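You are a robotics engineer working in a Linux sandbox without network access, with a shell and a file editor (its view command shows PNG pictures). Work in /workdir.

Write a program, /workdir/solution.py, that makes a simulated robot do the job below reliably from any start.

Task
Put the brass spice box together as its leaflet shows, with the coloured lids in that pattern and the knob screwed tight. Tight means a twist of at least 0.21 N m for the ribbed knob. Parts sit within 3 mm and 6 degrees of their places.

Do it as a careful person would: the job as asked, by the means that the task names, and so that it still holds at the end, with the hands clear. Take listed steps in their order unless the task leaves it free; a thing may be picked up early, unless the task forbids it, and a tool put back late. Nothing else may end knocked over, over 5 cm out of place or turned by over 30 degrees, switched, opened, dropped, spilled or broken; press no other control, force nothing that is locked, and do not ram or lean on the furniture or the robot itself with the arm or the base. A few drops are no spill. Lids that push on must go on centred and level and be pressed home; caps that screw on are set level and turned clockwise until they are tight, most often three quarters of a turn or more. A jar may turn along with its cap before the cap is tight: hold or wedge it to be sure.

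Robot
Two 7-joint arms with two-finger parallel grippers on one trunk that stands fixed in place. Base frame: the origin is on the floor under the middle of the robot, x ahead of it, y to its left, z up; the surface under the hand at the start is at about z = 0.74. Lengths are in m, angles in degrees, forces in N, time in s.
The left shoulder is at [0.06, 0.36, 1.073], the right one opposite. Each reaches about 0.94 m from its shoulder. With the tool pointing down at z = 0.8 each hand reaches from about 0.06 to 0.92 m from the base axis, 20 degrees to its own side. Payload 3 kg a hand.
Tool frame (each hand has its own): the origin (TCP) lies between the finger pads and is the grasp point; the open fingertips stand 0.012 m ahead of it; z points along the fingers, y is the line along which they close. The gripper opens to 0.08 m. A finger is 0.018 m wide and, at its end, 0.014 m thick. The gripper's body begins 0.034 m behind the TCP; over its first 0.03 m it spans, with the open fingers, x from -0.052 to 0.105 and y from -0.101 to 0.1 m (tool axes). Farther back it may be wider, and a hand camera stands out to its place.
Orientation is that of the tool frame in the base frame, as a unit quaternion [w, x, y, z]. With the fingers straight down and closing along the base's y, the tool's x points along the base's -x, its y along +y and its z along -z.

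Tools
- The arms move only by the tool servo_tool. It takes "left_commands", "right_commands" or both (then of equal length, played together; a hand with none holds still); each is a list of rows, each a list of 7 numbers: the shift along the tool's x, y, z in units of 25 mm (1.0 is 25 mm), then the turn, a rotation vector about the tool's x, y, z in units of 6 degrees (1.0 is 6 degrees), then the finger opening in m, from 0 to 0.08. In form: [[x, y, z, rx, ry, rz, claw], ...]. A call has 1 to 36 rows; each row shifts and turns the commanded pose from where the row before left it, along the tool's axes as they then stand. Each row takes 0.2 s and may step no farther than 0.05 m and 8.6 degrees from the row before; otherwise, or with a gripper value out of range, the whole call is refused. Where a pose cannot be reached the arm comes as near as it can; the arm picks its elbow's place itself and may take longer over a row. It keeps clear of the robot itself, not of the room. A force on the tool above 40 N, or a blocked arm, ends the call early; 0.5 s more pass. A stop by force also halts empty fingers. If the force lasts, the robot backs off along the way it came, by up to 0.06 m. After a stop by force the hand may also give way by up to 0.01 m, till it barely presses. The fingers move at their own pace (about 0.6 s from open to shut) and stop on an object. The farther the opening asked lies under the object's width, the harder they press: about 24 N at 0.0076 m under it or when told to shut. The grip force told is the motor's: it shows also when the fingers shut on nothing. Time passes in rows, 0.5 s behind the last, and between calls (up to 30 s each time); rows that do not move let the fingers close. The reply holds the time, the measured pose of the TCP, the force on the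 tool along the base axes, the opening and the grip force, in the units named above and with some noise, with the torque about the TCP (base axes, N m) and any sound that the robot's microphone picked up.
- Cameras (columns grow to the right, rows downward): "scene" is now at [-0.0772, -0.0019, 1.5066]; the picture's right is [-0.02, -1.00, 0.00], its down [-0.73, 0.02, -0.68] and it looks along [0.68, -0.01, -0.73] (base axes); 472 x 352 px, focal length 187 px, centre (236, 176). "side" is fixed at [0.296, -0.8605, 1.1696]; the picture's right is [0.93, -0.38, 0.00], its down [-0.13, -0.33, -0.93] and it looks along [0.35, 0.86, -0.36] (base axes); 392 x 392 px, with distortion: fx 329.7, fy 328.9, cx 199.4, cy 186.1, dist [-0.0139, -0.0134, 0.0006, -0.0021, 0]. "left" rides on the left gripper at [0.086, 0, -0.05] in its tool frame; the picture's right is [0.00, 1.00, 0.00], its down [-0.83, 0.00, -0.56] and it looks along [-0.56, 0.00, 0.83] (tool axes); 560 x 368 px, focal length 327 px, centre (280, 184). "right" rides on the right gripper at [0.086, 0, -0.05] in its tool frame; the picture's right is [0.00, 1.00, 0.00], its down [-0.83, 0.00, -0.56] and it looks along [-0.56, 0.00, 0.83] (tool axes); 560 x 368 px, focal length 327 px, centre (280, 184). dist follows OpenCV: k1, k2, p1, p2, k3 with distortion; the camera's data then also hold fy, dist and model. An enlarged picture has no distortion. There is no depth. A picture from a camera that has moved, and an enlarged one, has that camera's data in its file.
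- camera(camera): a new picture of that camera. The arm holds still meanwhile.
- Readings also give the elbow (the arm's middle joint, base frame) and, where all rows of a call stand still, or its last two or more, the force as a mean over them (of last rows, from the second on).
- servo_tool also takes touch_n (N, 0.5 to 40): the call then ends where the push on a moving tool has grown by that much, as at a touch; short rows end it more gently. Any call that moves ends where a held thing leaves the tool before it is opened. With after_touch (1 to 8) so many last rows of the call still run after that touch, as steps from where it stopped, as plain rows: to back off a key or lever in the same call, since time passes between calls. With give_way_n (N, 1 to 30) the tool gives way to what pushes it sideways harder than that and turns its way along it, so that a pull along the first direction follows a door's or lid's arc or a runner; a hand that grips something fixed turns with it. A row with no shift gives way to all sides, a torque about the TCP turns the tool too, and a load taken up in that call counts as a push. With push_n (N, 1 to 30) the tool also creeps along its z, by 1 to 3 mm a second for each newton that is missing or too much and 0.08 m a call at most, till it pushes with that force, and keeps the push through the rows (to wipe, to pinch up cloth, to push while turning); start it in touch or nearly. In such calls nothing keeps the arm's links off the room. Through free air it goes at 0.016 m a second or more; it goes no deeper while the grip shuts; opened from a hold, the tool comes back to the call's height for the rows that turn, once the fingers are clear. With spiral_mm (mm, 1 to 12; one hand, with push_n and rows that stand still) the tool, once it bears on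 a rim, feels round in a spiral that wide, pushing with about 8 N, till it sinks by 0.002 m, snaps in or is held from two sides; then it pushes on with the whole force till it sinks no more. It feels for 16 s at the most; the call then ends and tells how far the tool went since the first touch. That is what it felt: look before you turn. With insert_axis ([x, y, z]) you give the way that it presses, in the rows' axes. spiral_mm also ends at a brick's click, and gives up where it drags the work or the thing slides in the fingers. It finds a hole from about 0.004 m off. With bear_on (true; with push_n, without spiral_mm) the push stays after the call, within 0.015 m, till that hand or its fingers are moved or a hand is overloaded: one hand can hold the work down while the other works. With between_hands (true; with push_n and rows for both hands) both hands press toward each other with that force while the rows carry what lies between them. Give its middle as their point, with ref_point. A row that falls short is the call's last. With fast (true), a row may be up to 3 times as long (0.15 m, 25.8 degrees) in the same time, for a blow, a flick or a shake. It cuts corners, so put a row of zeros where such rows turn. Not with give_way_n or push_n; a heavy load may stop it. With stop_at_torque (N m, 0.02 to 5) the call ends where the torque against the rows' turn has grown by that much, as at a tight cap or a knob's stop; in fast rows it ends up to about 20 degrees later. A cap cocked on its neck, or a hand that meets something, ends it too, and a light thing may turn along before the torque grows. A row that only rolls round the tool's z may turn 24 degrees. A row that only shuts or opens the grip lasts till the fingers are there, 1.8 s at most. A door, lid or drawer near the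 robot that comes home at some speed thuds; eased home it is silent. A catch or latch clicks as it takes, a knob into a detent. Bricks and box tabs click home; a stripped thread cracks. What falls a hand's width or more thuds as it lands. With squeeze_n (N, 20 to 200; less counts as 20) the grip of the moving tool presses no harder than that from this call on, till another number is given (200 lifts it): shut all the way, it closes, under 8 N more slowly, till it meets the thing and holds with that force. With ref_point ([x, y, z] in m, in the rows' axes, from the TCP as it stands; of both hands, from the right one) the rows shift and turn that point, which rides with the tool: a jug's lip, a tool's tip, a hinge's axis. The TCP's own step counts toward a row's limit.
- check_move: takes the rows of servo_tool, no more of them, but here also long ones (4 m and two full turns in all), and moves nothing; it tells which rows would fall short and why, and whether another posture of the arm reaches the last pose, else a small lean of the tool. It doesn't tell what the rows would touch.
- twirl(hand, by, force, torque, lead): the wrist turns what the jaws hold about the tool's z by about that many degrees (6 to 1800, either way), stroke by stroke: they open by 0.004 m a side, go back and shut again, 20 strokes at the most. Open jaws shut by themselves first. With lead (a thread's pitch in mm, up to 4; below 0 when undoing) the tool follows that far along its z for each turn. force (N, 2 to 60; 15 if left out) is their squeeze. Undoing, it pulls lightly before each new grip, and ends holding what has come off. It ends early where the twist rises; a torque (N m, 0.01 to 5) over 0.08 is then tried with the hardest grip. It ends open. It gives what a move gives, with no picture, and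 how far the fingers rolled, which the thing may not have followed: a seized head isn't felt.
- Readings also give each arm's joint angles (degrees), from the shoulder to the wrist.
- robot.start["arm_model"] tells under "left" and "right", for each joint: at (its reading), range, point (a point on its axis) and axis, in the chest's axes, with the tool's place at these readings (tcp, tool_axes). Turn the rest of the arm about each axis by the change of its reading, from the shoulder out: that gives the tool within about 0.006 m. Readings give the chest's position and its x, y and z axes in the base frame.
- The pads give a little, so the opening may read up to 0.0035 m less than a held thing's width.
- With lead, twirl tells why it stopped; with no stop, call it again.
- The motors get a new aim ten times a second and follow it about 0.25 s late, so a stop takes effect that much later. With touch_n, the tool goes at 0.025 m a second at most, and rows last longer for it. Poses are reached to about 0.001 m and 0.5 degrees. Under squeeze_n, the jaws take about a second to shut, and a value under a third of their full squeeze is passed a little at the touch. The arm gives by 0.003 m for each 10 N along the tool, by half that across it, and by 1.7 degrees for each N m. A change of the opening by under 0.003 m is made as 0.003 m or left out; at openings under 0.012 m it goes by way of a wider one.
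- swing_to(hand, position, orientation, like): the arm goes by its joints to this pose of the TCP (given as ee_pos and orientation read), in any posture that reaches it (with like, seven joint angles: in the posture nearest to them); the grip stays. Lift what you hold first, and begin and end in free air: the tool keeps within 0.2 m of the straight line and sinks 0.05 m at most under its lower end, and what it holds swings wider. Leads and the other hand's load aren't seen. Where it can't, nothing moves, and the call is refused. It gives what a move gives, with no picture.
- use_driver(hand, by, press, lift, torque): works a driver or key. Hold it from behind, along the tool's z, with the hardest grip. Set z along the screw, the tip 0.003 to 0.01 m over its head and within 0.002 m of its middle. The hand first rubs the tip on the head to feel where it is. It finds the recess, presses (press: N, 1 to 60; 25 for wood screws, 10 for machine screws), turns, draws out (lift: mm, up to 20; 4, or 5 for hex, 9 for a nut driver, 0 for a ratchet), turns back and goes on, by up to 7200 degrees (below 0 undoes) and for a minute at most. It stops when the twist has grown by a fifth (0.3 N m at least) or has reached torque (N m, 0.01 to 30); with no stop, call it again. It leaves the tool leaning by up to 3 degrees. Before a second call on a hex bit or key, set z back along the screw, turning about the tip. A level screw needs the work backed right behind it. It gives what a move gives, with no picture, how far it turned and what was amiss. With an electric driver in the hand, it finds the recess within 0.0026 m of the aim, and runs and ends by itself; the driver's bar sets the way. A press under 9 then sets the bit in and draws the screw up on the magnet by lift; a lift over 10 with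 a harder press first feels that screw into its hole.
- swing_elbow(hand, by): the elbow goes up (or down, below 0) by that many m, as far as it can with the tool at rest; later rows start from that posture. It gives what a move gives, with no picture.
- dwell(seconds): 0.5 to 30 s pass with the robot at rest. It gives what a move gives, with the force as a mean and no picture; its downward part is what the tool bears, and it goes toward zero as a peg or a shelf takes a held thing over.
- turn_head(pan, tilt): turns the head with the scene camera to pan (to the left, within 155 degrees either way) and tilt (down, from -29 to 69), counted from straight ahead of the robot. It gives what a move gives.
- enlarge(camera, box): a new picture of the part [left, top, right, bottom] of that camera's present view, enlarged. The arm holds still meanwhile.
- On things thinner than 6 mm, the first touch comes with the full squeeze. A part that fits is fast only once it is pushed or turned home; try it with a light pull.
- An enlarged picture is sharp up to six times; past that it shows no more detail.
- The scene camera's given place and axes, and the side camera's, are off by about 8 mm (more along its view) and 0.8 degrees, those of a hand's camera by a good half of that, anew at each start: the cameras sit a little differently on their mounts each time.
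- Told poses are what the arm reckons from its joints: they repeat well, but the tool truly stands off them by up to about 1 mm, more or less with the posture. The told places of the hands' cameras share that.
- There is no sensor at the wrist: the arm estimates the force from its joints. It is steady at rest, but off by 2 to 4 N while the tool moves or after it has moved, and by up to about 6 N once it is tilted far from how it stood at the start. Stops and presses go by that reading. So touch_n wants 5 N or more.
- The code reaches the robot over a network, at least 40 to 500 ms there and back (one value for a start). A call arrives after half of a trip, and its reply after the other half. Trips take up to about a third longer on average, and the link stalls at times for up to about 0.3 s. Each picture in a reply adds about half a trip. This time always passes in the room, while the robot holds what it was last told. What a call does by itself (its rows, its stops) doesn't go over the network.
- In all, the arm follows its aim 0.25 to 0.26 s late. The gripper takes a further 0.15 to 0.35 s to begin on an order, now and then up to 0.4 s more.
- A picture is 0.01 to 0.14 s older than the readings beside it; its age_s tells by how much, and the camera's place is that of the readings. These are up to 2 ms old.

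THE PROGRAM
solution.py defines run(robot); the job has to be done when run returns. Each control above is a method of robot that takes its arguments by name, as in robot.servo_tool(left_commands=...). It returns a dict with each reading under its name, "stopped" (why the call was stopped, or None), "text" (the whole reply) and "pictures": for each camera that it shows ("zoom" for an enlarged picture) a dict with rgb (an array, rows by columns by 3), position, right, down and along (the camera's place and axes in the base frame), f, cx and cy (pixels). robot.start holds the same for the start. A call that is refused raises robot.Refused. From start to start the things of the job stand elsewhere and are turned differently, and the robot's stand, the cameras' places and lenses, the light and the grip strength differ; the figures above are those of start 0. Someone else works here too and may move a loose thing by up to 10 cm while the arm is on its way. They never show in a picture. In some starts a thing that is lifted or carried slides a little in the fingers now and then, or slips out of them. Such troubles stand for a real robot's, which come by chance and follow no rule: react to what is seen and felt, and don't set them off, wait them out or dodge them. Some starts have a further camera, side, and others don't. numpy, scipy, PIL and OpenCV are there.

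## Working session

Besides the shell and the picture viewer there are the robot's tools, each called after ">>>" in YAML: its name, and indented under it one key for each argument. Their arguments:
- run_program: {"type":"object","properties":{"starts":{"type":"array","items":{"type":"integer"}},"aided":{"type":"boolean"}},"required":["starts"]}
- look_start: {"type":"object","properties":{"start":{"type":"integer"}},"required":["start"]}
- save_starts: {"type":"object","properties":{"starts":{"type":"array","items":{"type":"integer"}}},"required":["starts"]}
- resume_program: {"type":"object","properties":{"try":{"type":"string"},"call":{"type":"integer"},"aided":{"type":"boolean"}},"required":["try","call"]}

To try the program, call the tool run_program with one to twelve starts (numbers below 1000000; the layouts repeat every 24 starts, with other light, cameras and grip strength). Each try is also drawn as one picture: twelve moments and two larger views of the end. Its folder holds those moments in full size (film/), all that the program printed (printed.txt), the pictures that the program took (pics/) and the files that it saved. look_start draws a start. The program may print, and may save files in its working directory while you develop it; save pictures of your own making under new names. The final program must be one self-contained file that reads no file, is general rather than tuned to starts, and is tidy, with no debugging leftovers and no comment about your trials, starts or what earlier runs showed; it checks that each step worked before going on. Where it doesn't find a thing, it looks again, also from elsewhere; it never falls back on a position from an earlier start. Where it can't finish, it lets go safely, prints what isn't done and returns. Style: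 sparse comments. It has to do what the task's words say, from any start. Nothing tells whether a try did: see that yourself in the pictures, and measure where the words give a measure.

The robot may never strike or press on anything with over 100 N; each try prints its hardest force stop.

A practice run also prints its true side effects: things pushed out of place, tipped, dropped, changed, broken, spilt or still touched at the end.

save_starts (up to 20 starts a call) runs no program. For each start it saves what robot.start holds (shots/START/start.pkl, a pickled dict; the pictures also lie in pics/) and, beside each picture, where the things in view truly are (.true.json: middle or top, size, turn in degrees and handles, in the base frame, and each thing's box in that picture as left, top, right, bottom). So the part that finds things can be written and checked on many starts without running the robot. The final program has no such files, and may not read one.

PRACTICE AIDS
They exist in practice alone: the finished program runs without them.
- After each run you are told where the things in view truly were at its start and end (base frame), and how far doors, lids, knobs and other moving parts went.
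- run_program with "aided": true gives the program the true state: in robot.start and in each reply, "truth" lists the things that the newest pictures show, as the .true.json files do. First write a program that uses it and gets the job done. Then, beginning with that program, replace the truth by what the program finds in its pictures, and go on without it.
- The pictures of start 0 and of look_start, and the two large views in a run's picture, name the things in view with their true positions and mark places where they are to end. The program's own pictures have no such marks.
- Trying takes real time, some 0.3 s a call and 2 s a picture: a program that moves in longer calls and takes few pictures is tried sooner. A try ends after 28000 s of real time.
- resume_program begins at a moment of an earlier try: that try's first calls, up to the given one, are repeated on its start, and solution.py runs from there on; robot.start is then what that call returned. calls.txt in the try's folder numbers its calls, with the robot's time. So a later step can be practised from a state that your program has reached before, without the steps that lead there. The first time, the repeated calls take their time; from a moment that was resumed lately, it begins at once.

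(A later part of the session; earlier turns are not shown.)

>>> run_program:
  starts: [112,113,114,115,116,117,118,119,120,121,122,123]

```text
start 112: the program ran to its end; ended at 1016 s after 733 calls; force stops 0; side effects: none; picture: runs/033_start112/film.png
truly, at the start (base frame, m): round spice tin middle [0.607, 0.1, 0.755], turned -90.0 degrees; spice cup middle [0.564, -0.099, 0.757], turned 92.0 degrees; spice cup middle [0.416, 0.061, 0.757], turned 55.0 degrees; spice cup middle [0.468, -0.042, 0.757], turned -147.0 degrees; spice cup middle [0.551, -0.185, 0.757], turned 24.0 degrees; spice cup middle [0.476, -0.194, 0.757], turned 105.0 degrees; spice cup middle [0.781, -0.232, 0.757], turned -20.0 degrees; spice cup middle [0.643, -0.138, 0.757], turned -148.0 degrees; white cup lid middle [0.761, 0.195, 0.75], turned 66.0 degrees; red cup lid middle [0.336, -0.044, 0.75], turned -74.0 degrees; green cup lid middle [0.898, -0.173, 0.75], turned -104.0 degrees; blue cup lid middle [0.797, 0.361, 0.75], turned 101.0 degrees; red cup lid middle [0.673, -0.243, 0.75], turned 115.0 degrees; green cup lid middle [0.695, -0.067, 0.75], turned -97.0 degrees; blue cup lid middle [0.547, -0.265, 0.75], turned 44.0 degrees; glazed cover middle [0.585, 0.316, 0.773], turned -86.0 degrees
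truly, at the end (base frame, m): round spice tin middle [0.607, 0.099, 0.755], turned -90.0 degrees; spice cup middle [0.656, 0.126, 0.761], turned 83.0 degrees; spice cup middle [0.607, 0.043, 0.761], turned 44.0 degrees; spice cup middle [0.608, 0.154, 0.761], turned -18.0 degrees; spice cup middle [0.656, 0.07, 0.761], turned -39.0 degrees; spice cup middle [0.607, 0.098, 0.761], turned 139.0 degrees; spice cup middle [0.559, 0.071, 0.761], turned 150.0 degrees; spice cup middle [0.559, 0.127, 0.761], turned -35.0 degrees; white cup lid middle [0.607, 0.098, 0.782], turned 31.0 degrees; red cup lid middle [0.608, 0.043, 0.782], turned -72.0 degrees; green cup lid middle [0.559, 0.128, 0.782], turned -61.0 degrees; blue cup lid middle [0.559, 0.071, 0.782], turned 56.0 degrees; red cup lid middle [0.608, 0.155, 0.782], turned 154.0 degrees; green cup lid middle [0.656, 0.07, 0.782], turned -71.0 degrees; blue cup lid middle [0.656, 0.126, 0.782], turned 178.0 degrees; glazed cover middle [0.608, 0.099, 0.795], turned -125.0 degrees
Looking again, as the cup is not where it was seen.
Looking again, as the cup slipped out of the fingers.
The spice box is put together, and its knob is tightened with 0.31 N m.

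start 113: the program ran to its end; ended at 889 s after 669 calls; force stops 0; side effects: none; picture: runs/033_start113/film.png
truly, at the start (base frame, m): round spice tin middle [0.614, 0.024, 0.755], turned 175.0 degrees; spice cup middle [0.8, -0.138, 0.757], turned -76.0 degrees; spice cup middle [0.508, -0.377, 0.757], turned -63.0 degrees; spice cup middle [0.557, -0.285, 0.757], turned 34.0 degrees; spice cup middle [0.626, -0.156, 0.757], turned 129.0 degrees; spice cup middle [0.633, -0.248, 0.757], turned 68.0 degrees; spice cup middle [0.598, -0.359, 0.757], turned 81.0 degrees; spice cup middle [0.816, 0.047, 0.757], turned -94.0 degrees; white cup lid middle [0.794, 0.124, 0.75], turned -85.0 degrees; red cup lid middle [0.496, -0.154, 0.75], turned -77.0 degrees; green cup lid middle [0.824, -0.296, 0.75], turned -154.0 degrees; blue cup lid middle [0.825, -0.061, 0.75], turned 47.0 degrees; red cup lid middle [0.804, -0.367, 0.75], turned -97.0 degrees; green cup lid middle [0.904, -0.273, 0.75], turned 37.0 degrees; blue cup lid middle [0.719, -0.239, 0.75], turned -103.0 degrees; glazed cover middle [0.657, 0.245, 0.773], turned -90.0 degrees
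truly, at the end (base frame, m): round spice tin middle [0.614, 0.024, 0.755], turned 174.0 degrees; spice cup middle [0.558, 0.029, 0.761], turned -110.0 degrees; spice cup middle [0.614, 0.023, 0.761], turned 11.0 degrees; spice cup middle [0.638, -0.027, 0.761], turned 90.0 degrees; spice cup middle [0.591, 0.075, 0.761], turned -157.0 degrees; spice cup middle [0.646, 0.069, 0.761], turned 103.0 degrees; spice cup middle [0.67, 0.018, 0.761], turned 29.0 degrees; spice cup middle [0.581, -0.022, 0.761], turned -111.0 degrees; white cup lid middle [0.614, 0.023, 0.782], turned -114.0 degrees; red cup lid middle [0.638, -0.027, 0.782], turned -57.0 degrees; green cup lid middle [0.67, 0.018, 0.782], turned -113.0 degrees; blue cup lid middle [0.581, -0.021, 0.782], turned 91.0 degrees; red cup lid middle [0.592, 0.075, 0.782], turned -42.0 degrees; green cup lid middle [0.558, 0.029, 0.782], turned 82.0 degrees; blue cup lid middle [0.646, 0.069, 0.782], turned -63.0 degrees; glazed cover middle [0.614, 0.023, 0.795], turned -131.0 degrees
Looking again, as the cup is not where it was seen.
The spice box is put together, and its knob is tightened with 0.46 N m.

start 114: the program ran to its end; ended at 944 s after 694 calls; force stops 0; side effects: none; picture: runs/033_start114/film.png
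truly, at the start (base frame, m): round spice tin middle [0.607, 0.0, 0.755], turned -90.0 degrees; spice cup middle [0.588, -0.148, 0.757], turned -57.0 degrees; spice cup middle [0.52, -0.348, 0.757], turned 34.0 degrees; spice cup middle [0.41, -0.057, 0.757], turned 56.0 degrees; spice cup middle [0.706, -0.315, 0.757], turned -176.0 degrees; spice cup middle [0.665, -0.151, 0.757], turned 132.0 degrees; spice cup middle [0.641, -0.36, 0.757], turned 173.0 degrees; spice cup middle [0.629, -0.239, 0.757], turned 69.0 degrees; white cup lid middle [0.744, -0.116, 0.75], turned 178.0 degrees; red cup lid middle [0.36, -0.221, 0.75], turned -80.0 degrees; green cup lid middle [0.458, -0.187, 0.75], turned -33.0 degrees; blue cup lid middle [0.734, 0.14, 0.75], turned 76.0 degrees; red cup lid middle [0.742, -0.24, 0.75], turned -59.0 degrees; green cup lid middle [0.775, -0.351, 0.75], turned -78.0 degrees; blue cup lid middle [0.885, -0.327, 0.75], turned 17.0 degrees; glazed cover middle [0.567, 0.227, 0.773], turned 1.0 degrees
truly, at the end (base frame, m): round spice tin middle [0.607, 0.0, 0.755], turned -90.0 degrees; spice cup middle [0.655, -0.029, 0.761], turned -120.0 degrees; spice cup middle [0.607, 0.001, 0.761], turned 43.0 degrees; spice cup middle [0.607, -0.056, 0.761], turned 46.0 degrees; spice cup middle [0.558, -0.027, 0.761], turned -3.0 degrees; spice cup middle [0.559, 0.029, 0.761], turned -123.0 degrees; spice cup middle [0.656, 0.028, 0.761], turned 133.0 degrees; spice cup middle [0.608, 0.057, 0.761], turned 124.0 degrees; white cup lid middle [0.608, 0.001, 0.782], turned -146.0 degrees; red cup lid middle [0.607, -0.055, 0.782], turned -61.0 degrees; green cup lid middle [0.655, -0.029, 0.782], turned -9.0 degrees; blue cup lid middle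 [0.656, 0.028, 0.782], turned 50.0 degrees; red cup lid middle [0.608, 0.057, 0.782], turned -18.0 degrees; green cup lid middle [0.559, 0.029, 0.782], turned -16.0 degrees; blue cup lid middle [0.558, -0.026, 0.782], turned 67.0 degrees; glazed cover middle [0.608, 0.0, 0.795], turned -39.0 degrees
Looking again, as the cup is not where it was seen.
The spice box is put together, and its knob is tightened with 0.43 N m.

start 115: the program ran to its end; ended at 1491 s after 974 calls; force stops 0; side effects: none; picture: runs/033_start115/film.png
truly, at the start (base frame, m): round spice tin middle [0.535, 0.06, 0.755], turned 89.0 degrees; spice cup middle [0.503, -0.132, 0.757], turned 83.0 degrees; spice cup middle [0.669, -0.101, 0.757], turned 98.0 degrees; spice cup middle [0.469, -0.237, 0.757], turned 19.0 degrees; spice cup middle [0.935, -0.271, 0.757], turned 1.0 degrees; spice cup middle [0.369, -0.283, 0.757], turned -155.0 degrees; spice cup middle [0.585, -0.098, 0.757], turned 34.0 degrees; spice cup middle [0.692, 0.106, 0.757], turned -144.0 degrees; white cup lid middle [0.692, 0.003, 0.75], turned 120.0 degrees; red cup lid middle [0.735, -0.084, 0.75], turned 161.0 degrees; green cup lid middle [0.785, -0.25, 0.75], turned 137.0 degrees; blue cup lid middle [0.76, 0.056, 0.75], turned -89.0 degrees; red cup lid middle [0.682, -0.186, 0.75], turned 33.0 degrees; green cup lid middle [0.692, -0.279, 0.75], turned -173.0 degrees; blue cup lid middle [0.568, -0.273, 0.75], turned -71.0 degrees; glazed cover middle [0.544, 0.286, 0.773], turned -96.0 degrees
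truly, at the end (base frame, m): round spice tin middle [0.535, 0.06, 0.755], turned 89.0 degrees; spice cup middle [0.583, 0.03, 0.761], turned -176.0 degrees; spice cup middle [0.536, 0.115, 0.761], turned 144.0 degrees; spice cup middle [0.534, 0.004, 0.761], turned 55.0 degrees; spice cup middle [0.486, 0.032, 0.761], turned 156.0 degrees; spice cup middle [0.535, 0.059, 0.761], turned -71.0 degrees; spice cup middle [0.584, 0.086, 0.761], turned 26.0 degrees; spice cup middle [0.486, 0.088, 0.761], turned -115.0 degrees; white cup lid middle [0.536, 0.059, 0.782], turned 101.0 degrees; red cup lid middle [0.536, 0.115, 0.782], turned -161.0 degrees; green cup lid middle [0.486, 0.089, 0.782], turned -171.0 degrees; blue cup lid middle [0.486, 0.031, 0.782], turned -126.0 degrees; red cup lid middle [0.535, 0.004, 0.782], turned 70.0 degrees; green cup lid middle [0.584, 0.03, 0.782], turned -135.0 degrees; blue cup lid middle [0.584, 0.085, 0.782], turned -33.0 degrees; glazed cover middle [0.535, 0.059, 0.795], turned -143.0 degrees
Looking again, as the cup slipped out of the fingers.
Looking again, as the orange washer slipped out of the fingers.
Looking again, as the knob slipped out of the fingers.
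Looking again, as the knob is not where it was seen.
Looking again, as the knob is not where it was seen.
Looking again, as the knob is not where it was seen.
Looking again, as the knob slipped out of the fingers.
Looking again, as the knob is not where it was seen.
The spice box is put together, and its knob is tightened with 0.44 N m.

start 116: the program ran to its end; ended at 1047 s after 693 calls; force stops 0; side effects: none; picture: runs/033_start116/film.png
truly, at the start (base frame, m): round spice tin middle [0.59, 0.003, 0.755], turned -92.0 degrees; spice cup middle [0.415, -0.046, 0.757], turned 162.0 degrees; spice cup middle [0.417, -0.27, 0.757], turned -43.0 degrees; spice cup middle [0.402, -0.366, 0.757], turned 138.0 degrees; spice cup middle [0.412, -0.147, 0.757], turned 51.0 degrees; spice cup middle [0.848, -0.353, 0.757], turned 171.0 degrees; spice cup middle [0.927, -0.226, 0.757], turned 95.0 degrees; spice cup middle [0.484, -0.33, 0.757], turned -89.0 degrees; white cup lid middle [0.654, -0.158, 0.75], turned 27.0 degrees; red cup lid middle [0.717, -0.239, 0.75], turned -130.0 degrees; green cup lid middle [0.692, -0.347, 0.75], turned 112.0 degrees; blue cup lid middle [0.779, -0.066, 0.75], turned 113.0 degrees; red cup lid middle [0.859, -0.289, 0.75], turned 76.0 degrees; green cup lid middle [0.565, -0.236, 0.75], turned 140.0 degrees; blue cup lid middle [0.769, -0.168, 0.75], turned -18.0 degrees; glazed cover middle [0.646, 0.242, 0.773], turned -87.0 degrees
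truly, at the end (base frame, m): round spice tin middle [0.59, 0.003, 0.755], turned -92.0 degrees; spice cup middle [0.593, 0.059, 0.761], turned -171.0 degrees; spice cup middle [0.589, -0.053, 0.761], turned -12.0 degrees; spice cup middle [0.591, 0.004, 0.761], turned -172.0 degrees; spice cup middle [0.638, -0.027, 0.761], turned 145.0 degrees; spice cup middle [0.543, 0.033, 0.761], turned -68.0 degrees; spice cup middle [0.541, -0.023, 0.761], turned -65.0 degrees; spice cup middle [0.64, 0.029, 0.761], turned -60.0 degrees; white cup lid middle [0.591, 0.004, 0.782], turned 58.0 degrees; red cup lid middle [0.589, -0.053, 0.782], turned -95.0 degrees; green cup lid middle [0.543, 0.033, 0.782], turned 135.0 degrees; blue cup lid middle [0.542, -0.023, 0.782], turned 163.0 degrees; red cup lid middle [0.593, 0.059, 0.782], turned 122.0 degrees; green cup lid middle [0.638, -0.027, 0.782], turned 171.0 degrees; blue cup lid middle [0.641, 0.029, 0.782], turned 16.0 degrees; glazed cover middle [0.592, 0.003, 0.795], turned -137.0 degrees
Looking again, as the cup slipped out of the fingers.
The spice box is put together, and its knob is tightened with 0.43 N m.

start 117: the program ran to its end; ended at 889 s after 621 calls; force stops 0; side effects: none; picture: runs/033_start117/film.png
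truly, at the start (base frame, m): round spice tin middle [0.511, -0.108, 0.755], turned -178.0 degrees; spice cup middle [0.431, -0.257, 0.757], turned 96.0 degrees; spice cup middle [0.466, -0.389, 0.757], turned -23.0 degrees; spice cup middle [0.691, -0.41, 0.757], turned 60.0 degrees; spice cup middle [0.542, -0.32, 0.757], turned -66.0 degrees; spice cup middle [0.734, -0.296, 0.757], turned -160.0 degrees; spice cup middle [0.594, -0.423, 0.757], turned 94.0 degrees; spice cup middle [0.576, -0.249, 0.757], turned 168.0 degrees; white cup lid middle [0.677, 0.114, 0.75], turned -141.0 degrees; red cup lid middle [0.854, -0.321, 0.75], turned 135.0 degrees; green cup lid middle [0.9, -0.399, 0.75], turned -178.0 degrees; blue cup lid middle [0.782, -0.135, 0.75], turned -176.0 degrees; red cup lid middle [0.763, -0.395, 0.75], turned 70.0 degrees; green cup lid middle [0.682, -0.147, 0.75], turned -107.0 degrees; blue cup lid middle [0.654, -0.244, 0.75], turned 68.0 degrees; glazed cover middle [0.525, 0.128, 0.773], turned -93.0 degrees
truly, at the end (base frame, m): round spice tin middle [0.511, -0.108, 0.755], turned -179.0 degrees; spice cup middle [0.511, -0.109, 0.761], turned 124.0 degrees; spice cup middle [0.484, -0.158, 0.761], turned 38.0 degrees; spice cup middle [0.483, -0.061, 0.761], turned 128.0 degrees; spice cup middle [0.541, -0.156, 0.761], turned 27.0 degrees; spice cup middle [0.456, -0.109, 0.761], turned -13.0 degrees; spice cup middle [0.539, -0.059, 0.761], turned -108.0 degrees; spice cup middle [0.567, -0.106, 0.761], turned 147.0 degrees; white cup lid middle [0.511, -0.109, 0.782], turned 180.0 degrees; red cup lid middle [0.538, -0.059, 0.782], turned 178.0 degrees; green cup lid middle [0.483, -0.06, 0.782], turned 119.0 degrees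; blue cup lid middle [0.456, -0.109, 0.782], turned -124.0 degrees; red cup lid middle [0.485, -0.158, 0.782], turned 113.0 degrees; green cup lid middle [0.541, -0.156, 0.782], turned -88.0 degrees; blue cup lid middle [0.568, -0.106, 0.782], turned 99.0 degrees; glazed cover middle [0.513, -0.108, 0.795], turned -134.0 degrees
The spice box is put together, and its knob is tightened with 0.50 N m.

start 118: the program ran to its end; ended at 882 s after 638 calls; force stops 0; side effects: none; picture: runs/033_start118/film.png
truly, at the start (base frame, m): round spice tin middle [0.523, 0.091, 0.755], turned 80.0 degrees; spice cup middle [0.363, -0.03, 0.757], turned -113.0 degrees; spice cup middle [0.648, -0.157, 0.757], turned 146.0 degrees; spice cup middle [0.549, -0.251, 0.757], turned 86.0 degrees; spice cup middle [0.629, -0.063, 0.757], turned 95.0 degrees; spice cup middle [0.483, -0.079, 0.757], turned -37.0 degrees; spice cup middle [0.456, -0.24, 0.757], turned -68.0 degrees; spice cup middle [0.765, -0.268, 0.757], turned -176.0 degrees; white cup lid middle [0.757, 0.12, 0.75], turned -110.0 degrees; red cup lid middle [0.854, -0.248, 0.75], turned -25.0 degrees; green cup lid middle [0.784, -0.149, 0.75], turned 97.0 degrees; blue cup lid middle [0.748, 0.191, 0.75], turned -24.0 degrees; red cup lid middle [0.613, -0.268, 0.75], turned 176.0 degrees; green cup lid middle [0.703, -0.25, 0.75], turned 97.0 degrees; blue cup lid middle [0.705, -0.013, 0.75], turned 82.0 degrees; glazed cover middle [0.547, 0.34, 0.773], turned -96.0 degrees
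truly, at the end (base frame, m): round spice tin middle [0.522, 0.09, 0.755], turned 80.0 degrees; spice cup middle [0.512, 0.035, 0.761], turned -104.0 degrees; spice cup middle [0.532, 0.145, 0.761], turned -171.0 degrees; spice cup middle [0.565, 0.053, 0.761], turned 177.0 degrees; spice cup middle [0.479, 0.127, 0.761], turned -173.0 degrees; spice cup middle [0.575, 0.109, 0.761], turned -64.0 degrees; spice cup middle [0.522, 0.09, 0.761], turned -8.0 degrees; spice cup middle [0.469, 0.071, 0.761], turned -17.0 degrees; white cup lid middle [0.523, 0.089, 0.782], turned -136.0 degrees; red cup lid middle [0.532, 0.145, 0.782], turned 39.0 degrees; green cup lid middle [0.479, 0.127, 0.782], turned 145.0 degrees; blue cup lid middle [0.575, 0.108, 0.782], turned -51.0 degrees; red cup lid middle [0.512, 0.035, 0.782], turned -10.0 degrees; green cup lid middle [0.565, 0.053, 0.782], turned 126.0 degrees; blue cup lid middle [0.469, 0.072, 0.782], turned 115.0 degrees; glazed cover middle [0.523, 0.089, 0.795], turned -145.0 degrees
The spice box is put together, and its knob is tightened with 0.37 N m.

start 119: the program ran to its end; ended at 988 s after 650 calls; force stops 0; side effects: none; picture: runs/033_start119/film.png
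truly, at the start (base frame, m): round spice tin middle [0.538, -0.036, 0.755], turned -179.0 degrees; spice cup middle [0.687, -0.304, 0.757], turned 91.0 degrees; spice cup middle [0.432, -0.4, 0.757], turned -63.0 degrees; spice cup middle [0.574, -0.387, 0.757], turned 161.0 degrees; spice cup middle [0.68, 0.022, 0.757], turned 61.0 degrees; spice cup middle [0.536, -0.232, 0.757], turned 84.0 degrees; spice cup middle [0.444, -0.247, 0.757], turned -34.0 degrees; spice cup middle [0.756, -0.301, 0.757], turned -82.0 degrees; white cup lid middle [0.809, -0.211, 0.75], turned 66.0 degrees; red cup lid middle [0.742, -0.138, 0.75], turned 145.0 degrees; green cup lid middle [0.763, -0.045, 0.75], turned -85.0 degrees; blue cup lid middle [0.815, 0.109, 0.75], turned -100.0 degrees; red cup lid middle [0.6, -0.213, 0.75], turned -83.0 degrees; green cup lid middle [0.647, -0.41, 0.75], turned -142.0 degrees; blue cup lid middle [0.873, -0.336, 0.75], turned -55.0 degrees; glazed cover middle [0.647, 0.196, 0.773], turned -93.0 degrees
truly, at the end (base frame, m): round spice tin middle [0.538, -0.037, 0.755], turned -180.0 degrees; spice cup middle [0.566, 0.012, 0.761], turned 137.0 degrees; spice cup middle [0.537, -0.037, 0.761], turned -8.0 degrees; spice cup middle [0.593, -0.036, 0.761], turned 121.0 degrees; spice cup middle [0.482, -0.037, 0.761], turned -64.0 degrees; spice cup middle [0.566, -0.085, 0.761], turned 165.0 degrees; spice cup middle [0.51, -0.085, 0.761], turned -4.0 degrees; spice cup middle [0.51, 0.011, 0.761], turned 13.0 degrees; white cup lid middle [0.537, -0.037, 0.782], turned 104.0 degrees; red cup lid middle [0.566, 0.012, 0.782], turned 178.0 degrees; green cup lid middle [0.51, 0.012, 0.782], turned -54.0 degrees; blue cup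 lid middle [0.594, -0.036, 0.782], turned -125.0 degrees; red cup lid middle [0.51, -0.085, 0.782], turned -55.0 degrees; green cup lid middle [0.566, -0.086, 0.782], turned -109.0 degrees; blue cup lid middle [0.482, -0.037, 0.782], turned -4.0 degrees; glazed cover middle [0.539, -0.036, 0.795], turned -154.0 degrees
The spice box is put together, and its knob is tightened with 0.35 N m.

start 120: the program ran to its end; ended at 886 s after 686 calls; force stops 0; side effects: none; picture: runs/033_start120/film.png
truly, at the start (base frame, m): round spice tin middle [0.485, -0.001, 0.755], turned 14.0 degrees; spice cup middle [0.741, 0.031, 0.757], turned -170.0 degrees; spice cup middle [0.546, -0.264, 0.757], turned 83.0 degrees; spice cup middle [0.611, -0.266, 0.757], turned 71.0 degrees; spice cup middle [0.602, -0.175, 0.757], turned 74.0 degrees; spice cup middle [0.637, -0.343, 0.757], turned 154.0 degrees; spice cup middle [0.376, -0.217, 0.757], turned 130.0 degrees; spice cup middle [0.815, -0.278, 0.757], turned 46.0 degrees; white cup lid middle [0.653, 0.027, 0.75], turned 79.0 degrees; red cup lid middle [0.396, -0.301, 0.75], turned -120.0 degrees; green cup lid middle [0.759, -0.072, 0.75], turned 61.0 degrees; blue cup lid middle [0.717, -0.259, 0.75], turned 178.0 degrees; red cup lid middle [0.942, -0.275, 0.75], turned -29.0 degrees; green cup lid middle [0.765, -0.349, 0.75], turned -14.0 degrees; blue cup lid middle [0.676, -0.058, 0.75], turned -164.0 degrees; glazed cover middle [0.598, 0.251, 0.773], turned -89.0 degrees
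truly, at the end (base frame, m): round spice tin middle [0.485, -0.001, 0.755], turned 14.0 degrees; spice cup middle [0.446, 0.039, 0.761], turned -148.0 degrees; spice cup middle [0.469, -0.055, 0.761], turned 124.0 degrees; spice cup middle [0.524, -0.042, 0.761], turned 175.0 degrees; spice cup middle [0.5, 0.052, 0.761], turned 113.0 degrees; spice cup middle [0.539, 0.012, 0.761], turned 177.0 degrees; spice cup middle [0.485, -0.002, 0.761], turned 162.0 degrees; spice cup middle [0.431, -0.015, 0.761], turned -157.0 degrees; white cup lid middle [0.485, -0.002, 0.782], turned 53.0 degrees; red cup lid middle [0.47, -0.055, 0.782], turned -79.0 degrees; green cup lid middle [0.446, 0.04, 0.782], turned 123.0 degrees; blue cup lid middle [0.538, 0.012, 0.782], turned -139.0 degrees; red cup lid middle [0.5, 0.053, 0.782], turned 16.0 degrees; green cup lid middle [0.525, -0.042, 0.782], turned 34.0 degrees; blue cup lid middle [0.431, -0.016, 0.782], turned -132.0 degrees; glazed cover middle [0.485, -0.001, 0.795], turned -136.0 degrees
Looking again, as the cup is not where it was seen.
The spice box is put together, and its knob is tightened with 0.31 N m.

start 121: the program ran to its end; ended at 857 s after 623 calls; force stops 0; side effects: none; picture: runs/033_start121/film.png
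truly, at the start (base frame, m): round spice tin middle [0.465, -0.033, 0.755], turned 3.0 degrees; spice cup middle [0.547, -0.19, 0.757], turned 11.0 degrees; spice cup middle [0.633, -0.175, 0.757], turned 171.0 degrees; spice cup middle [0.713, -0.38, 0.757], turned -117.0 degrees; spice cup middle [0.68, -0.239, 0.757], turned -89.0 degrees; spice cup middle [0.383, -0.194, 0.757], turned 161.0 degrees; spice cup middle [0.357, -0.299, 0.757], turned 8.0 degrees; spice cup middle [0.862, -0.303, 0.757], turned 6.0 degrees; white cup lid middle [0.744, -0.185, 0.75], turned 78.0 degrees; red cup lid middle [0.534, -0.315, 0.75], turned 133.0 degrees; green cup lid middle [0.754, -0.257, 0.75], turned 125.0 degrees; blue cup lid middle [0.75, -0.08, 0.75], turned 10.0 degrees; red cup lid middle [0.816, -0.407, 0.75], turned 69.0 degrees; green cup lid middle [0.614, -0.357, 0.75], turned 42.0 degrees; blue cup lid middle [0.67, -0.04, 0.75], turned 13.0 degrees; glazed cover middle [0.595, 0.197, 0.773], turned -86.0 degrees
truly, at the end (base frame, m): round spice tin middle [0.466, -0.033, 0.755], turned 2.0 degrees; spice cup middle [0.496, -0.081, 0.761], turned 94.0 degrees; spice cup middle [0.522, -0.03, 0.761], turned 143.0 degrees; spice cup middle [0.436, 0.014, 0.761], turned -23.0 degrees; spice cup middle [0.492, 0.016, 0.761], turned -49.0 degrees; spice cup middle [0.44, -0.083, 0.761], turned -176.0 degrees; spice cup middle [0.466, -0.033, 0.761], turned 49.0 degrees; spice cup middle [0.409, -0.036, 0.761], turned 152.0 degrees; white cup lid middle [0.466, -0.033, 0.782], turned 117.0 degrees; red cup lid middle [0.44, -0.083, 0.782], turned 178.0 degrees; green cup lid middle [0.436, 0.015, 0.782], turned 177.0 degrees; blue cup lid middle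 [0.409, -0.035, 0.782], turned 45.0 degrees; red cup lid middle [0.492, 0.017, 0.782], turned 136.0 degrees; green cup lid middle [0.496, -0.081, 0.782], turned 89.0 degrees; blue cup lid middle [0.521, -0.03, 0.782], turned 36.0 degrees; glazed cover middle [0.465, -0.032, 0.795], turned -160.0 degrees
The spice box is put together, and its knob is tightened with 0.32 N m.

start 122: the program ran to its end; ended at 880 s after 623 calls; force stops 0; side effects: none; picture: runs/033_start122/film.png
truly, at the start (base frame, m): round spice tin middle [0.607, 0.1, 0.755], turned -90.0 degrees; spice cup middle [0.465, -0.032, 0.757], turned 80.0 degrees; spice cup middle [0.642, -0.077, 0.757], turned -115.0 degrees; spice cup middle [0.578, -0.23, 0.757], turned 91.0 degrees; spice cup middle [0.67, -0.25, 0.757], turned -140.0 degrees; spice cup middle [0.44, -0.2, 0.757], turned 147.0 degrees; spice cup middle [0.463, -0.277, 0.757], turned 53.0 degrees; spice cup middle [0.335, 0.002, 0.757], turned 99.0 degrees; white cup lid middle [0.751, 0.204, 0.75], turned -22.0 degrees; red cup lid middle [0.638, -0.165, 0.75], turned -117.0 degrees; green cup lid middle [0.772, 0.015, 0.75], turned 8.0 degrees; blue cup lid middle [0.443, 0.063, 0.75], turned 39.0 degrees; red cup lid middle [0.755, -0.122, 0.75], turned -76.0 degrees; green cup lid middle [0.778, -0.224, 0.75], turned -124.0 degrees; blue cup lid middle [0.74, -0.055, 0.75], turned -102.0 degrees; glazed cover middle [0.632, 0.346, 0.773], turned -89.0 degrees
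truly, at the end (base frame, m): round spice tin middle [0.607, 0.099, 0.755], turned -90.0 degrees; spice cup middle [0.655, 0.127, 0.761], turned 60.0 degrees; spice cup middle [0.558, 0.071, 0.761], turned 41.0 degrees; spice cup middle [0.607, 0.155, 0.761], turned 145.0 degrees; spice cup middle [0.559, 0.127, 0.761], turned -35.0 degrees; spice cup middle [0.607, 0.099, 0.761], turned -180.0 degrees; spice cup middle [0.607, 0.044, 0.761], turned 137.0 degrees; spice cup middle [0.656, 0.072, 0.761], turned 172.0 degrees; white cup lid middle [0.606, 0.099, 0.782], turned -51.0 degrees; red cup lid middle [0.607, 0.043, 0.782], turned -80.0 degrees; green cup lid middle [0.558, 0.127, 0.782], turned 39.0 degrees; blue cup lid middle [0.655, 0.126, 0.782], turned 42.0 degrees; red cup lid middle [0.607, 0.155, 0.782], turned -30.0 degrees; green cup lid middle [0.656, 0.073, 0.782], turned -84.0 degrees; blue cup lid middle [0.559, 0.072, 0.782], turned -70.0 degrees; glazed cover middle [0.608, 0.099, 0.795], turned -135.0 degrees
The spice box is put together, and its knob is tightened with 0.41 N m.

start 123: the program ran to its end; ended at 827 s after 602 calls; force stops 0; side effects: none; picture: runs/033_start123/film.png
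truly, at the start (base frame, m): round spice tin middle [0.569, 0.053, 0.755], turned -97.0 degrees; spice cup middle [0.402, -0.316, 0.757], turned 99.0 degrees; spice cup middle [0.739, -0.079, 0.757], turned -46.0 degrees; spice cup middle [0.531, -0.213, 0.757], turned -103.0 degrees; spice cup middle [0.439, -0.131, 0.757], turned -123.0 degrees; spice cup middle [0.698, -0.243, 0.757], turned -167.0 degrees; spice cup middle [0.349, -0.214, 0.757], turned -110.0 degrees; spice cup middle [0.849, -0.229, 0.757], turned 49.0 degrees; white cup lid middle [0.684, -0.177, 0.75], turned 7.0 degrees; red cup lid middle [0.612, -0.135, 0.75], turned 115.0 degrees; green cup lid middle [0.75, -0.154, 0.75], turned -170.0 degrees; blue cup lid middle [0.742, 0.013, 0.75], turned -98.0 degrees; red cup lid middle [0.873, -0.319, 0.75], turned -157.0 degrees; green cup lid middle [0.798, -0.307, 0.75], turned -9.0 degrees; blue cup lid middle [0.561, -0.282, 0.75], turned 76.0 degrees; glazed cover middle [0.577, 0.291, 0.773], turned -85.0 degrees
truly, at the end (base frame, m): round spice tin middle [0.569, 0.053, 0.755], turned -97.0 degrees; spice cup middle [0.563, -0.003, 0.761], turned 141.0 degrees; spice cup middle [0.525, 0.087, 0.761], turned 50.0 degrees; spice cup middle [0.621, 0.075, 0.761], turned -108.0 degrees; spice cup middle [0.614, 0.02, 0.761], turned -35.0 degrees; spice cup middle [0.576, 0.109, 0.761], turned -116.0 degrees; spice cup middle [0.569, 0.053, 0.761], turned -83.0 degrees; spice cup middle [0.518, 0.032, 0.761], turned -149.0 degrees; white cup lid middle [0.57, 0.053, 0.782], turned 45.0 degrees; red cup lid middle [0.563, -0.003, 0.782], turned 143.0 degrees; green cup lid middle [0.614, 0.02, 0.782], turned -137.0 degrees; blue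 cup lid middle [0.518, 0.031, 0.782], turned -122.0 degrees; red cup lid middle [0.577, 0.109, 0.782], turned -180.0 degrees; green cup lid middle [0.525, 0.087, 0.782], turned 60.0 degrees; blue cup lid middle [0.62, 0.075, 0.782], turned 113.0 degrees; glazed cover middle [0.57, 0.054, 0.795], turned -127.0 degrees
The spice box is put together, and its knob is tightened with 0.39 N m.
```

```bash
cd /workdir; cp solution.py /tmp/sol_033.py; rm -rf /tmp/src_033; cp -r dev/src /tmp/src_033; cat dev/ev.sh; cat dev/endpics.py; cd dev; python endpics.py 033; ls ../runs/033_start115 ../runs/033_start115/film
```

```text
#!/bin/bash
for d in "$@"; do echo "== $d"; grep -h "PRINT\|FALLEN\|RIGHT\|RETRIEVED\|Error\|END\|MISSING Counter({" /workdir/runs/$d/log.txt | sed -e 's/SURVEY.*MISSING Counter/MISS/; s/PRINT Looking again, as //; s/ [0-9]*s\]/]/; s/FALLEN/F/; s/-> (\([^ ]*\) \([^ ]*\) \([^ ]*\) [^)]*)/-> \1 \2 \3/' | cut -c1-${W:-150} | awk '{k=$0; sub(/^\[[0-9]*\] /,"",k); if(k==p){n++} else {if(n)print "   x" n; n=0; print}; p=k}' | head -${N:-40}; done
import sys,glob,cv2,numpy as np
from util import grid
ims=[]
for d in sorted(glob.glob(f'/workdir/runs/{sys.argv[1]}_start*'),key=lambda d:int(d.split('start')[-1])):
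    F=sorted(glob.glob(d+'/pics/*.png'),key=lambda f:int(f.split('/')[-1].split('_')[0]))
    im=cv2.imread(F[-1])[::-1,::-1]; im=np.ascontiguousarray(im[40:330,100:460])
    cv2.putText(im,d.split('start')[-1],(5,20),0,0.7,(0,255,255),2); ims.append(im)
cv2.imwrite('/workdir/view/a.png',grid(ims,4))
../runs/033_start115:
calls.txt
film
film.png
pics
printed.txt
solution.py

../runs/033_start115/film:
00_0s.png
01_47s.png
02_97s.png
03_155s.png
04_238s.png
05_376s.png
06_520s.png
07_714s.png
08_881s.png
09_1084s.png
10_1270s.png
11_1491s.png
```

View /workdir/view/a.png

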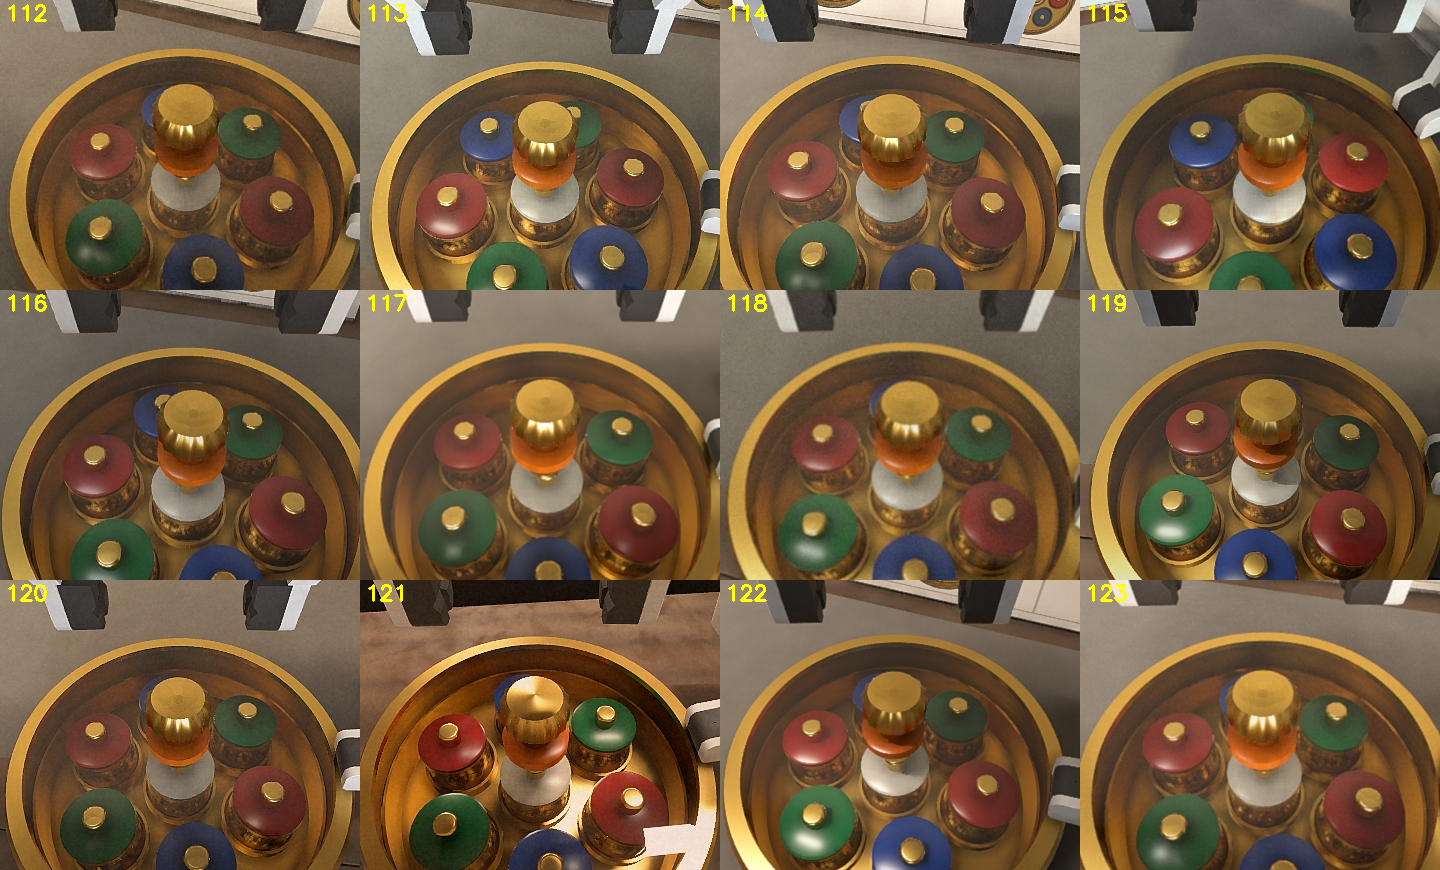

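View /workdir/runs/033_start115/film.png

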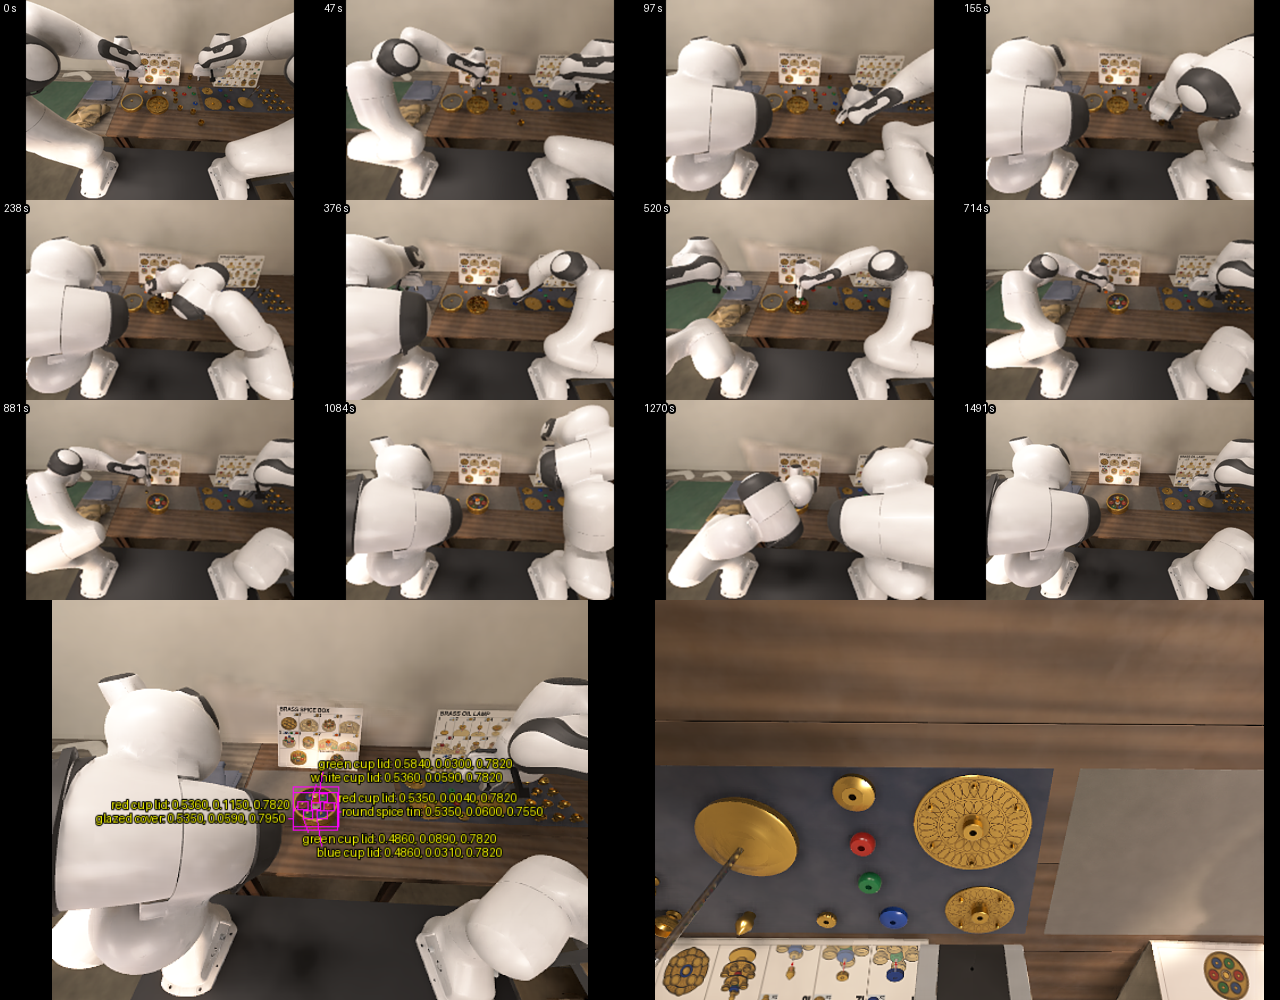

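```bash
cd /workdir; cat runs/033_start115/printed.txt; grep -n -i "thud\|sound\|click\|crack" runs/033_start1*/calls.txt | head -30; head -5 runs/033_start115/calls.txt; cat dev/src/60_bench.py
```

```text
Looking again, as the cup slipped out of the fingers.
Looking again, as the orange washer slipped out of the fingers.
Looking again, as the knob slipped out of the fingers.
Looking again, as the knob is not where it was seen.
Looking again, as the knob is not where it was seen.
Looking again, as the knob is not where it was seen.
Looking again, as the knob slipped out of the fingers.
Looking again, as the knob is not where it was seen.
The spice box is put together, and its knob is tightened with 0.44 N m.
1 0.2 s check_move
2 2.5 s servo_tool
3 2.8 s check_move
4 5.3 s servo_tool
5 7.5 s servo_tool
FOOT_HEIGHTS = {"cup": TIN_FLOOR, "lid": 0.032, "cover": TIN_SHOULDER, "washer": TIN_SHOULDER + BOSS_TOP,
                "knob": TIN_SHOULDER + BOSS_TOP + 0.006}


def steps_for(pattern):
    """The parts in the leaflet's order, each at its place in the tin's frame."""
    order = [("cup", "brass", seat) for seat in SEATS]
    order += [("lid", colour, seat) for colour, seat in zip(["white", *pattern], SEATS)]
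    order += [("cover", "brass", SEATS[0]), ("washer", "orange", SEATS[0]), ("knob", "brass", SEATS[0])]
    return [Part(kind, colour, pose([*seat, FOOT_HEIGHTS[kind]])) for kind, colour, seat in order]


def alike(part, other):
    return (part.kind, part.colour) == (other.kind, other.colour)


def is_shadow(thing, part):
    """Whether a thing is just a post that stands for this part."""
    return thing.kind == "post" and gap(thing.xy, part.middle) < part.shape.radius + 0.025


class Bench:
    """What is known of the things on the table."""

    def __init__(self):
        self.tin = self.steps = self.ground = None
        self.boards, self.loose, self.clutter, self.foreign, self.mistaken = [], [], [], [], []
        self.overview, self.wary = [], False

    @property
    def todo(self):
        return [step for step in self.steps if step not in self.tin.contents]

    @property
    def missing(self):
        """One of each sort of part that is neither fitted nor seen to stand on the table."""
        lacking = Counter(map(str, self.todo)) - Counter(map(str, self.loose))
        return list({str(step): step for step in self.todo if str(step) in lacking}.values())

    def things(self, but=None):
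        if self.tin is None:
            return []
        fitted = [self.tin.holding(step) for step in self.tin.contents if step is not but]
        return [part for part in (self.tin, *fitted, *self.loose, *self.clutter) if part is not but]

    def room(self, points, poses, but=None):
        return clearance(points, poses, self.things(but), self.boards)

    def read_leaflet(self, pictures):
        self.boards = find_boards(pictures)
        pattern = read_pattern(pictures, self.boards)
        if pattern is None:
            raise Mishap("the leaflet cannot be read")
        self.steps = steps_for(pattern)

    def find_tin(self, pictures):
        found = candidates(pictures, "tin", "brass", *WORKSPACE)
        if not found:
            raise Mishap("the tin is not in view")
        self.tin = found[0]

    def place_tin(self, seen):
        self.tin = seen.moved([*seen.xy, TABLE, *seen.pose[3:]])

    def follow_tin(self, pictures):
        """Makes sure of the tin's pose, and finds it again if it was moved."""
        def best_view(tin):
            return max(pictures, key=lambda p: p.shows(hull_of(tin, 0)).mean() - np.linalg.norm(p.eye - tin.pose[:3]))

        fits = [locate(best_view(self.tin), self.tin, (), 0.004)]
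        if fits[0].score < 0.45:
            top = self.tin.outermost()
            found = candidates(pictures, top.kind, "brass", top.xy - 0.15, top.xy + 0.15, top.pose[2])
            for tin in [self.tin] + [self.tin.at(spot.xy) for spot in found[:3]]:
                fits.append(locate(best_view(tin), turn_tin(best_view(tin), tin), (), 0.003))
        best = best_of(fits)
        if best.score < 0.3:
            raise Mishap("the tin is not in view")
        self.place_tin(best)

    def strikes(self, part):
        return sum(alike(part, other) and gap(part.xy, other.xy) < 0.012 for other in self.mistaken)

    def is_foreign(self, part):
        """Whether something that is not of this kit stood here from the beginning."""
        return self.wary and any(gap(part.xy, post.xy) < 0.012 for post in self.foreign)

    def take_stock(self, pictures):
        """Finds the parts that still lie on the table."""
        def blank(corners):
            for picture in pictures:
                picture.blank(corners)

        for corners in [board.corners(0.002) for board in self.boards] + [hull_of(self.tin, 0.002)]:
            blank(corners)
        wanted = Counter((step.kind, step.colour) for step in self.todo)
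        self.loose = []
        for group in ([key for key in wanted if key[0] == "cover"], [key for key in wanted if key[0] != "cover"]):
            found = [part for key in group for part in candidates(pictures, *key, *WORKSPACE)]
            for part in found:
                part.score -= 0.4 * self.is_foreign(part) + 0.5 * self.strikes(part)
            for part in sorted(found, key=lambda part: -part.score):
                taken = any(gap(part.xy, other.xy) < 0.7 * (part.shape.radius + other.shape.radius)
                            for other in self.loose)
                if wanted[part.kind, part.colour] and part.score > 0.5 and not taken:
                    wanted[part.kind, part.colour] -= 1
                    self.loose.append(part)
            for part in self.loose:
                blank(hull_of(part, 0.004))
        self.overview, self.clutter = pictures, find_clutter(pictures)
        if not self.wary and not self.missing:
            self.foreign, self.wary = self.clutter, True
        if self.ground is None:
            feet = np.vstack([hull_of(part, -0.01)[:, :2] for part in (self.tin, *self.loose)])
            self.ground = cv2.convexHull(feet.astype(np.float32))

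    def off_ground(self, xy, radius=0.0):
        """How far a disc sticks out of the stretch of table on which the kit was laid out."""
        return max(0.0, radius - cv2.pointPolygonTest(self.ground, (float(xy[0]), float(xy[1])), True))

    def reconsider(self):
        """Gives the things that were ruled out another chance."""
        self.wary, self.mistaken = False, self.mistaken if self.wary else []

    def strike_off(self, steps):
        self.tin.contents = tuple(step for step in self.tin.contents if step not in steps)

    def known(self):
        return [replace(part, contents=()) for part in self.things() if part.kind != "post"]

    def hiding_places(self, part):
        """Sets of spots on which a fallen part may lie: on the table, in the tin, or on the cover's glass."""
        def on_table(patches):
            radius = max(0.025, 1.2 * part.shape.radius)
            return (spots_around(patch, radius, [TABLE, TABLE + 0.005]) for patch in patches)

        patches = list(itertools.islice(find_patches(self.overview, self.foreign), 6))
        yield from on_table(patch for patch in patches if self.off_ground(patch) < 0.06)
        if self.tin.outermost().kind == "rim":
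            levels = {"cup": (0.004, 0.04), "cover": (0, 0.056)}.get(part.kind, (0.01, 0.046))
            yield spots_around(self.tin.xy, 0.09, TABLE + np.arange(*levels, 0.003))
        for cover in self.things():
            if cover.kind == "cover":
                yield spots_around(cover.xy, 0.09, cover.pose[2] + GLASS_TOP + np.array([0, 0.004, 0.008]))
        yield from on_table(patch for patch in patches if self.off_ground(patch) >= 0.06)

    def claim(self, part):
        """Takes note of a part that stands on the table after all, or that fell right into its place."""
        if part.lean < 5 and part.pose[2] < TABLE + 0.003 and self.strikes(part) < 2:
            self.loose.append(part.moved(pose([*part.xy, TABLE])))
            self.clutter = [post for post in self.clutter if not is_shadow(post, part)]
            return True
        for step in self.todo:
            in_place = np.abs(part.pose - self.tin.holding(step).pose)[:3].max() < 0.0025 and part.lean < 5
            if in_place and alike(part, step) and step.kind == self.todo[0].kind:
                self.tin.contents += (step,)
                return True
        return False
```

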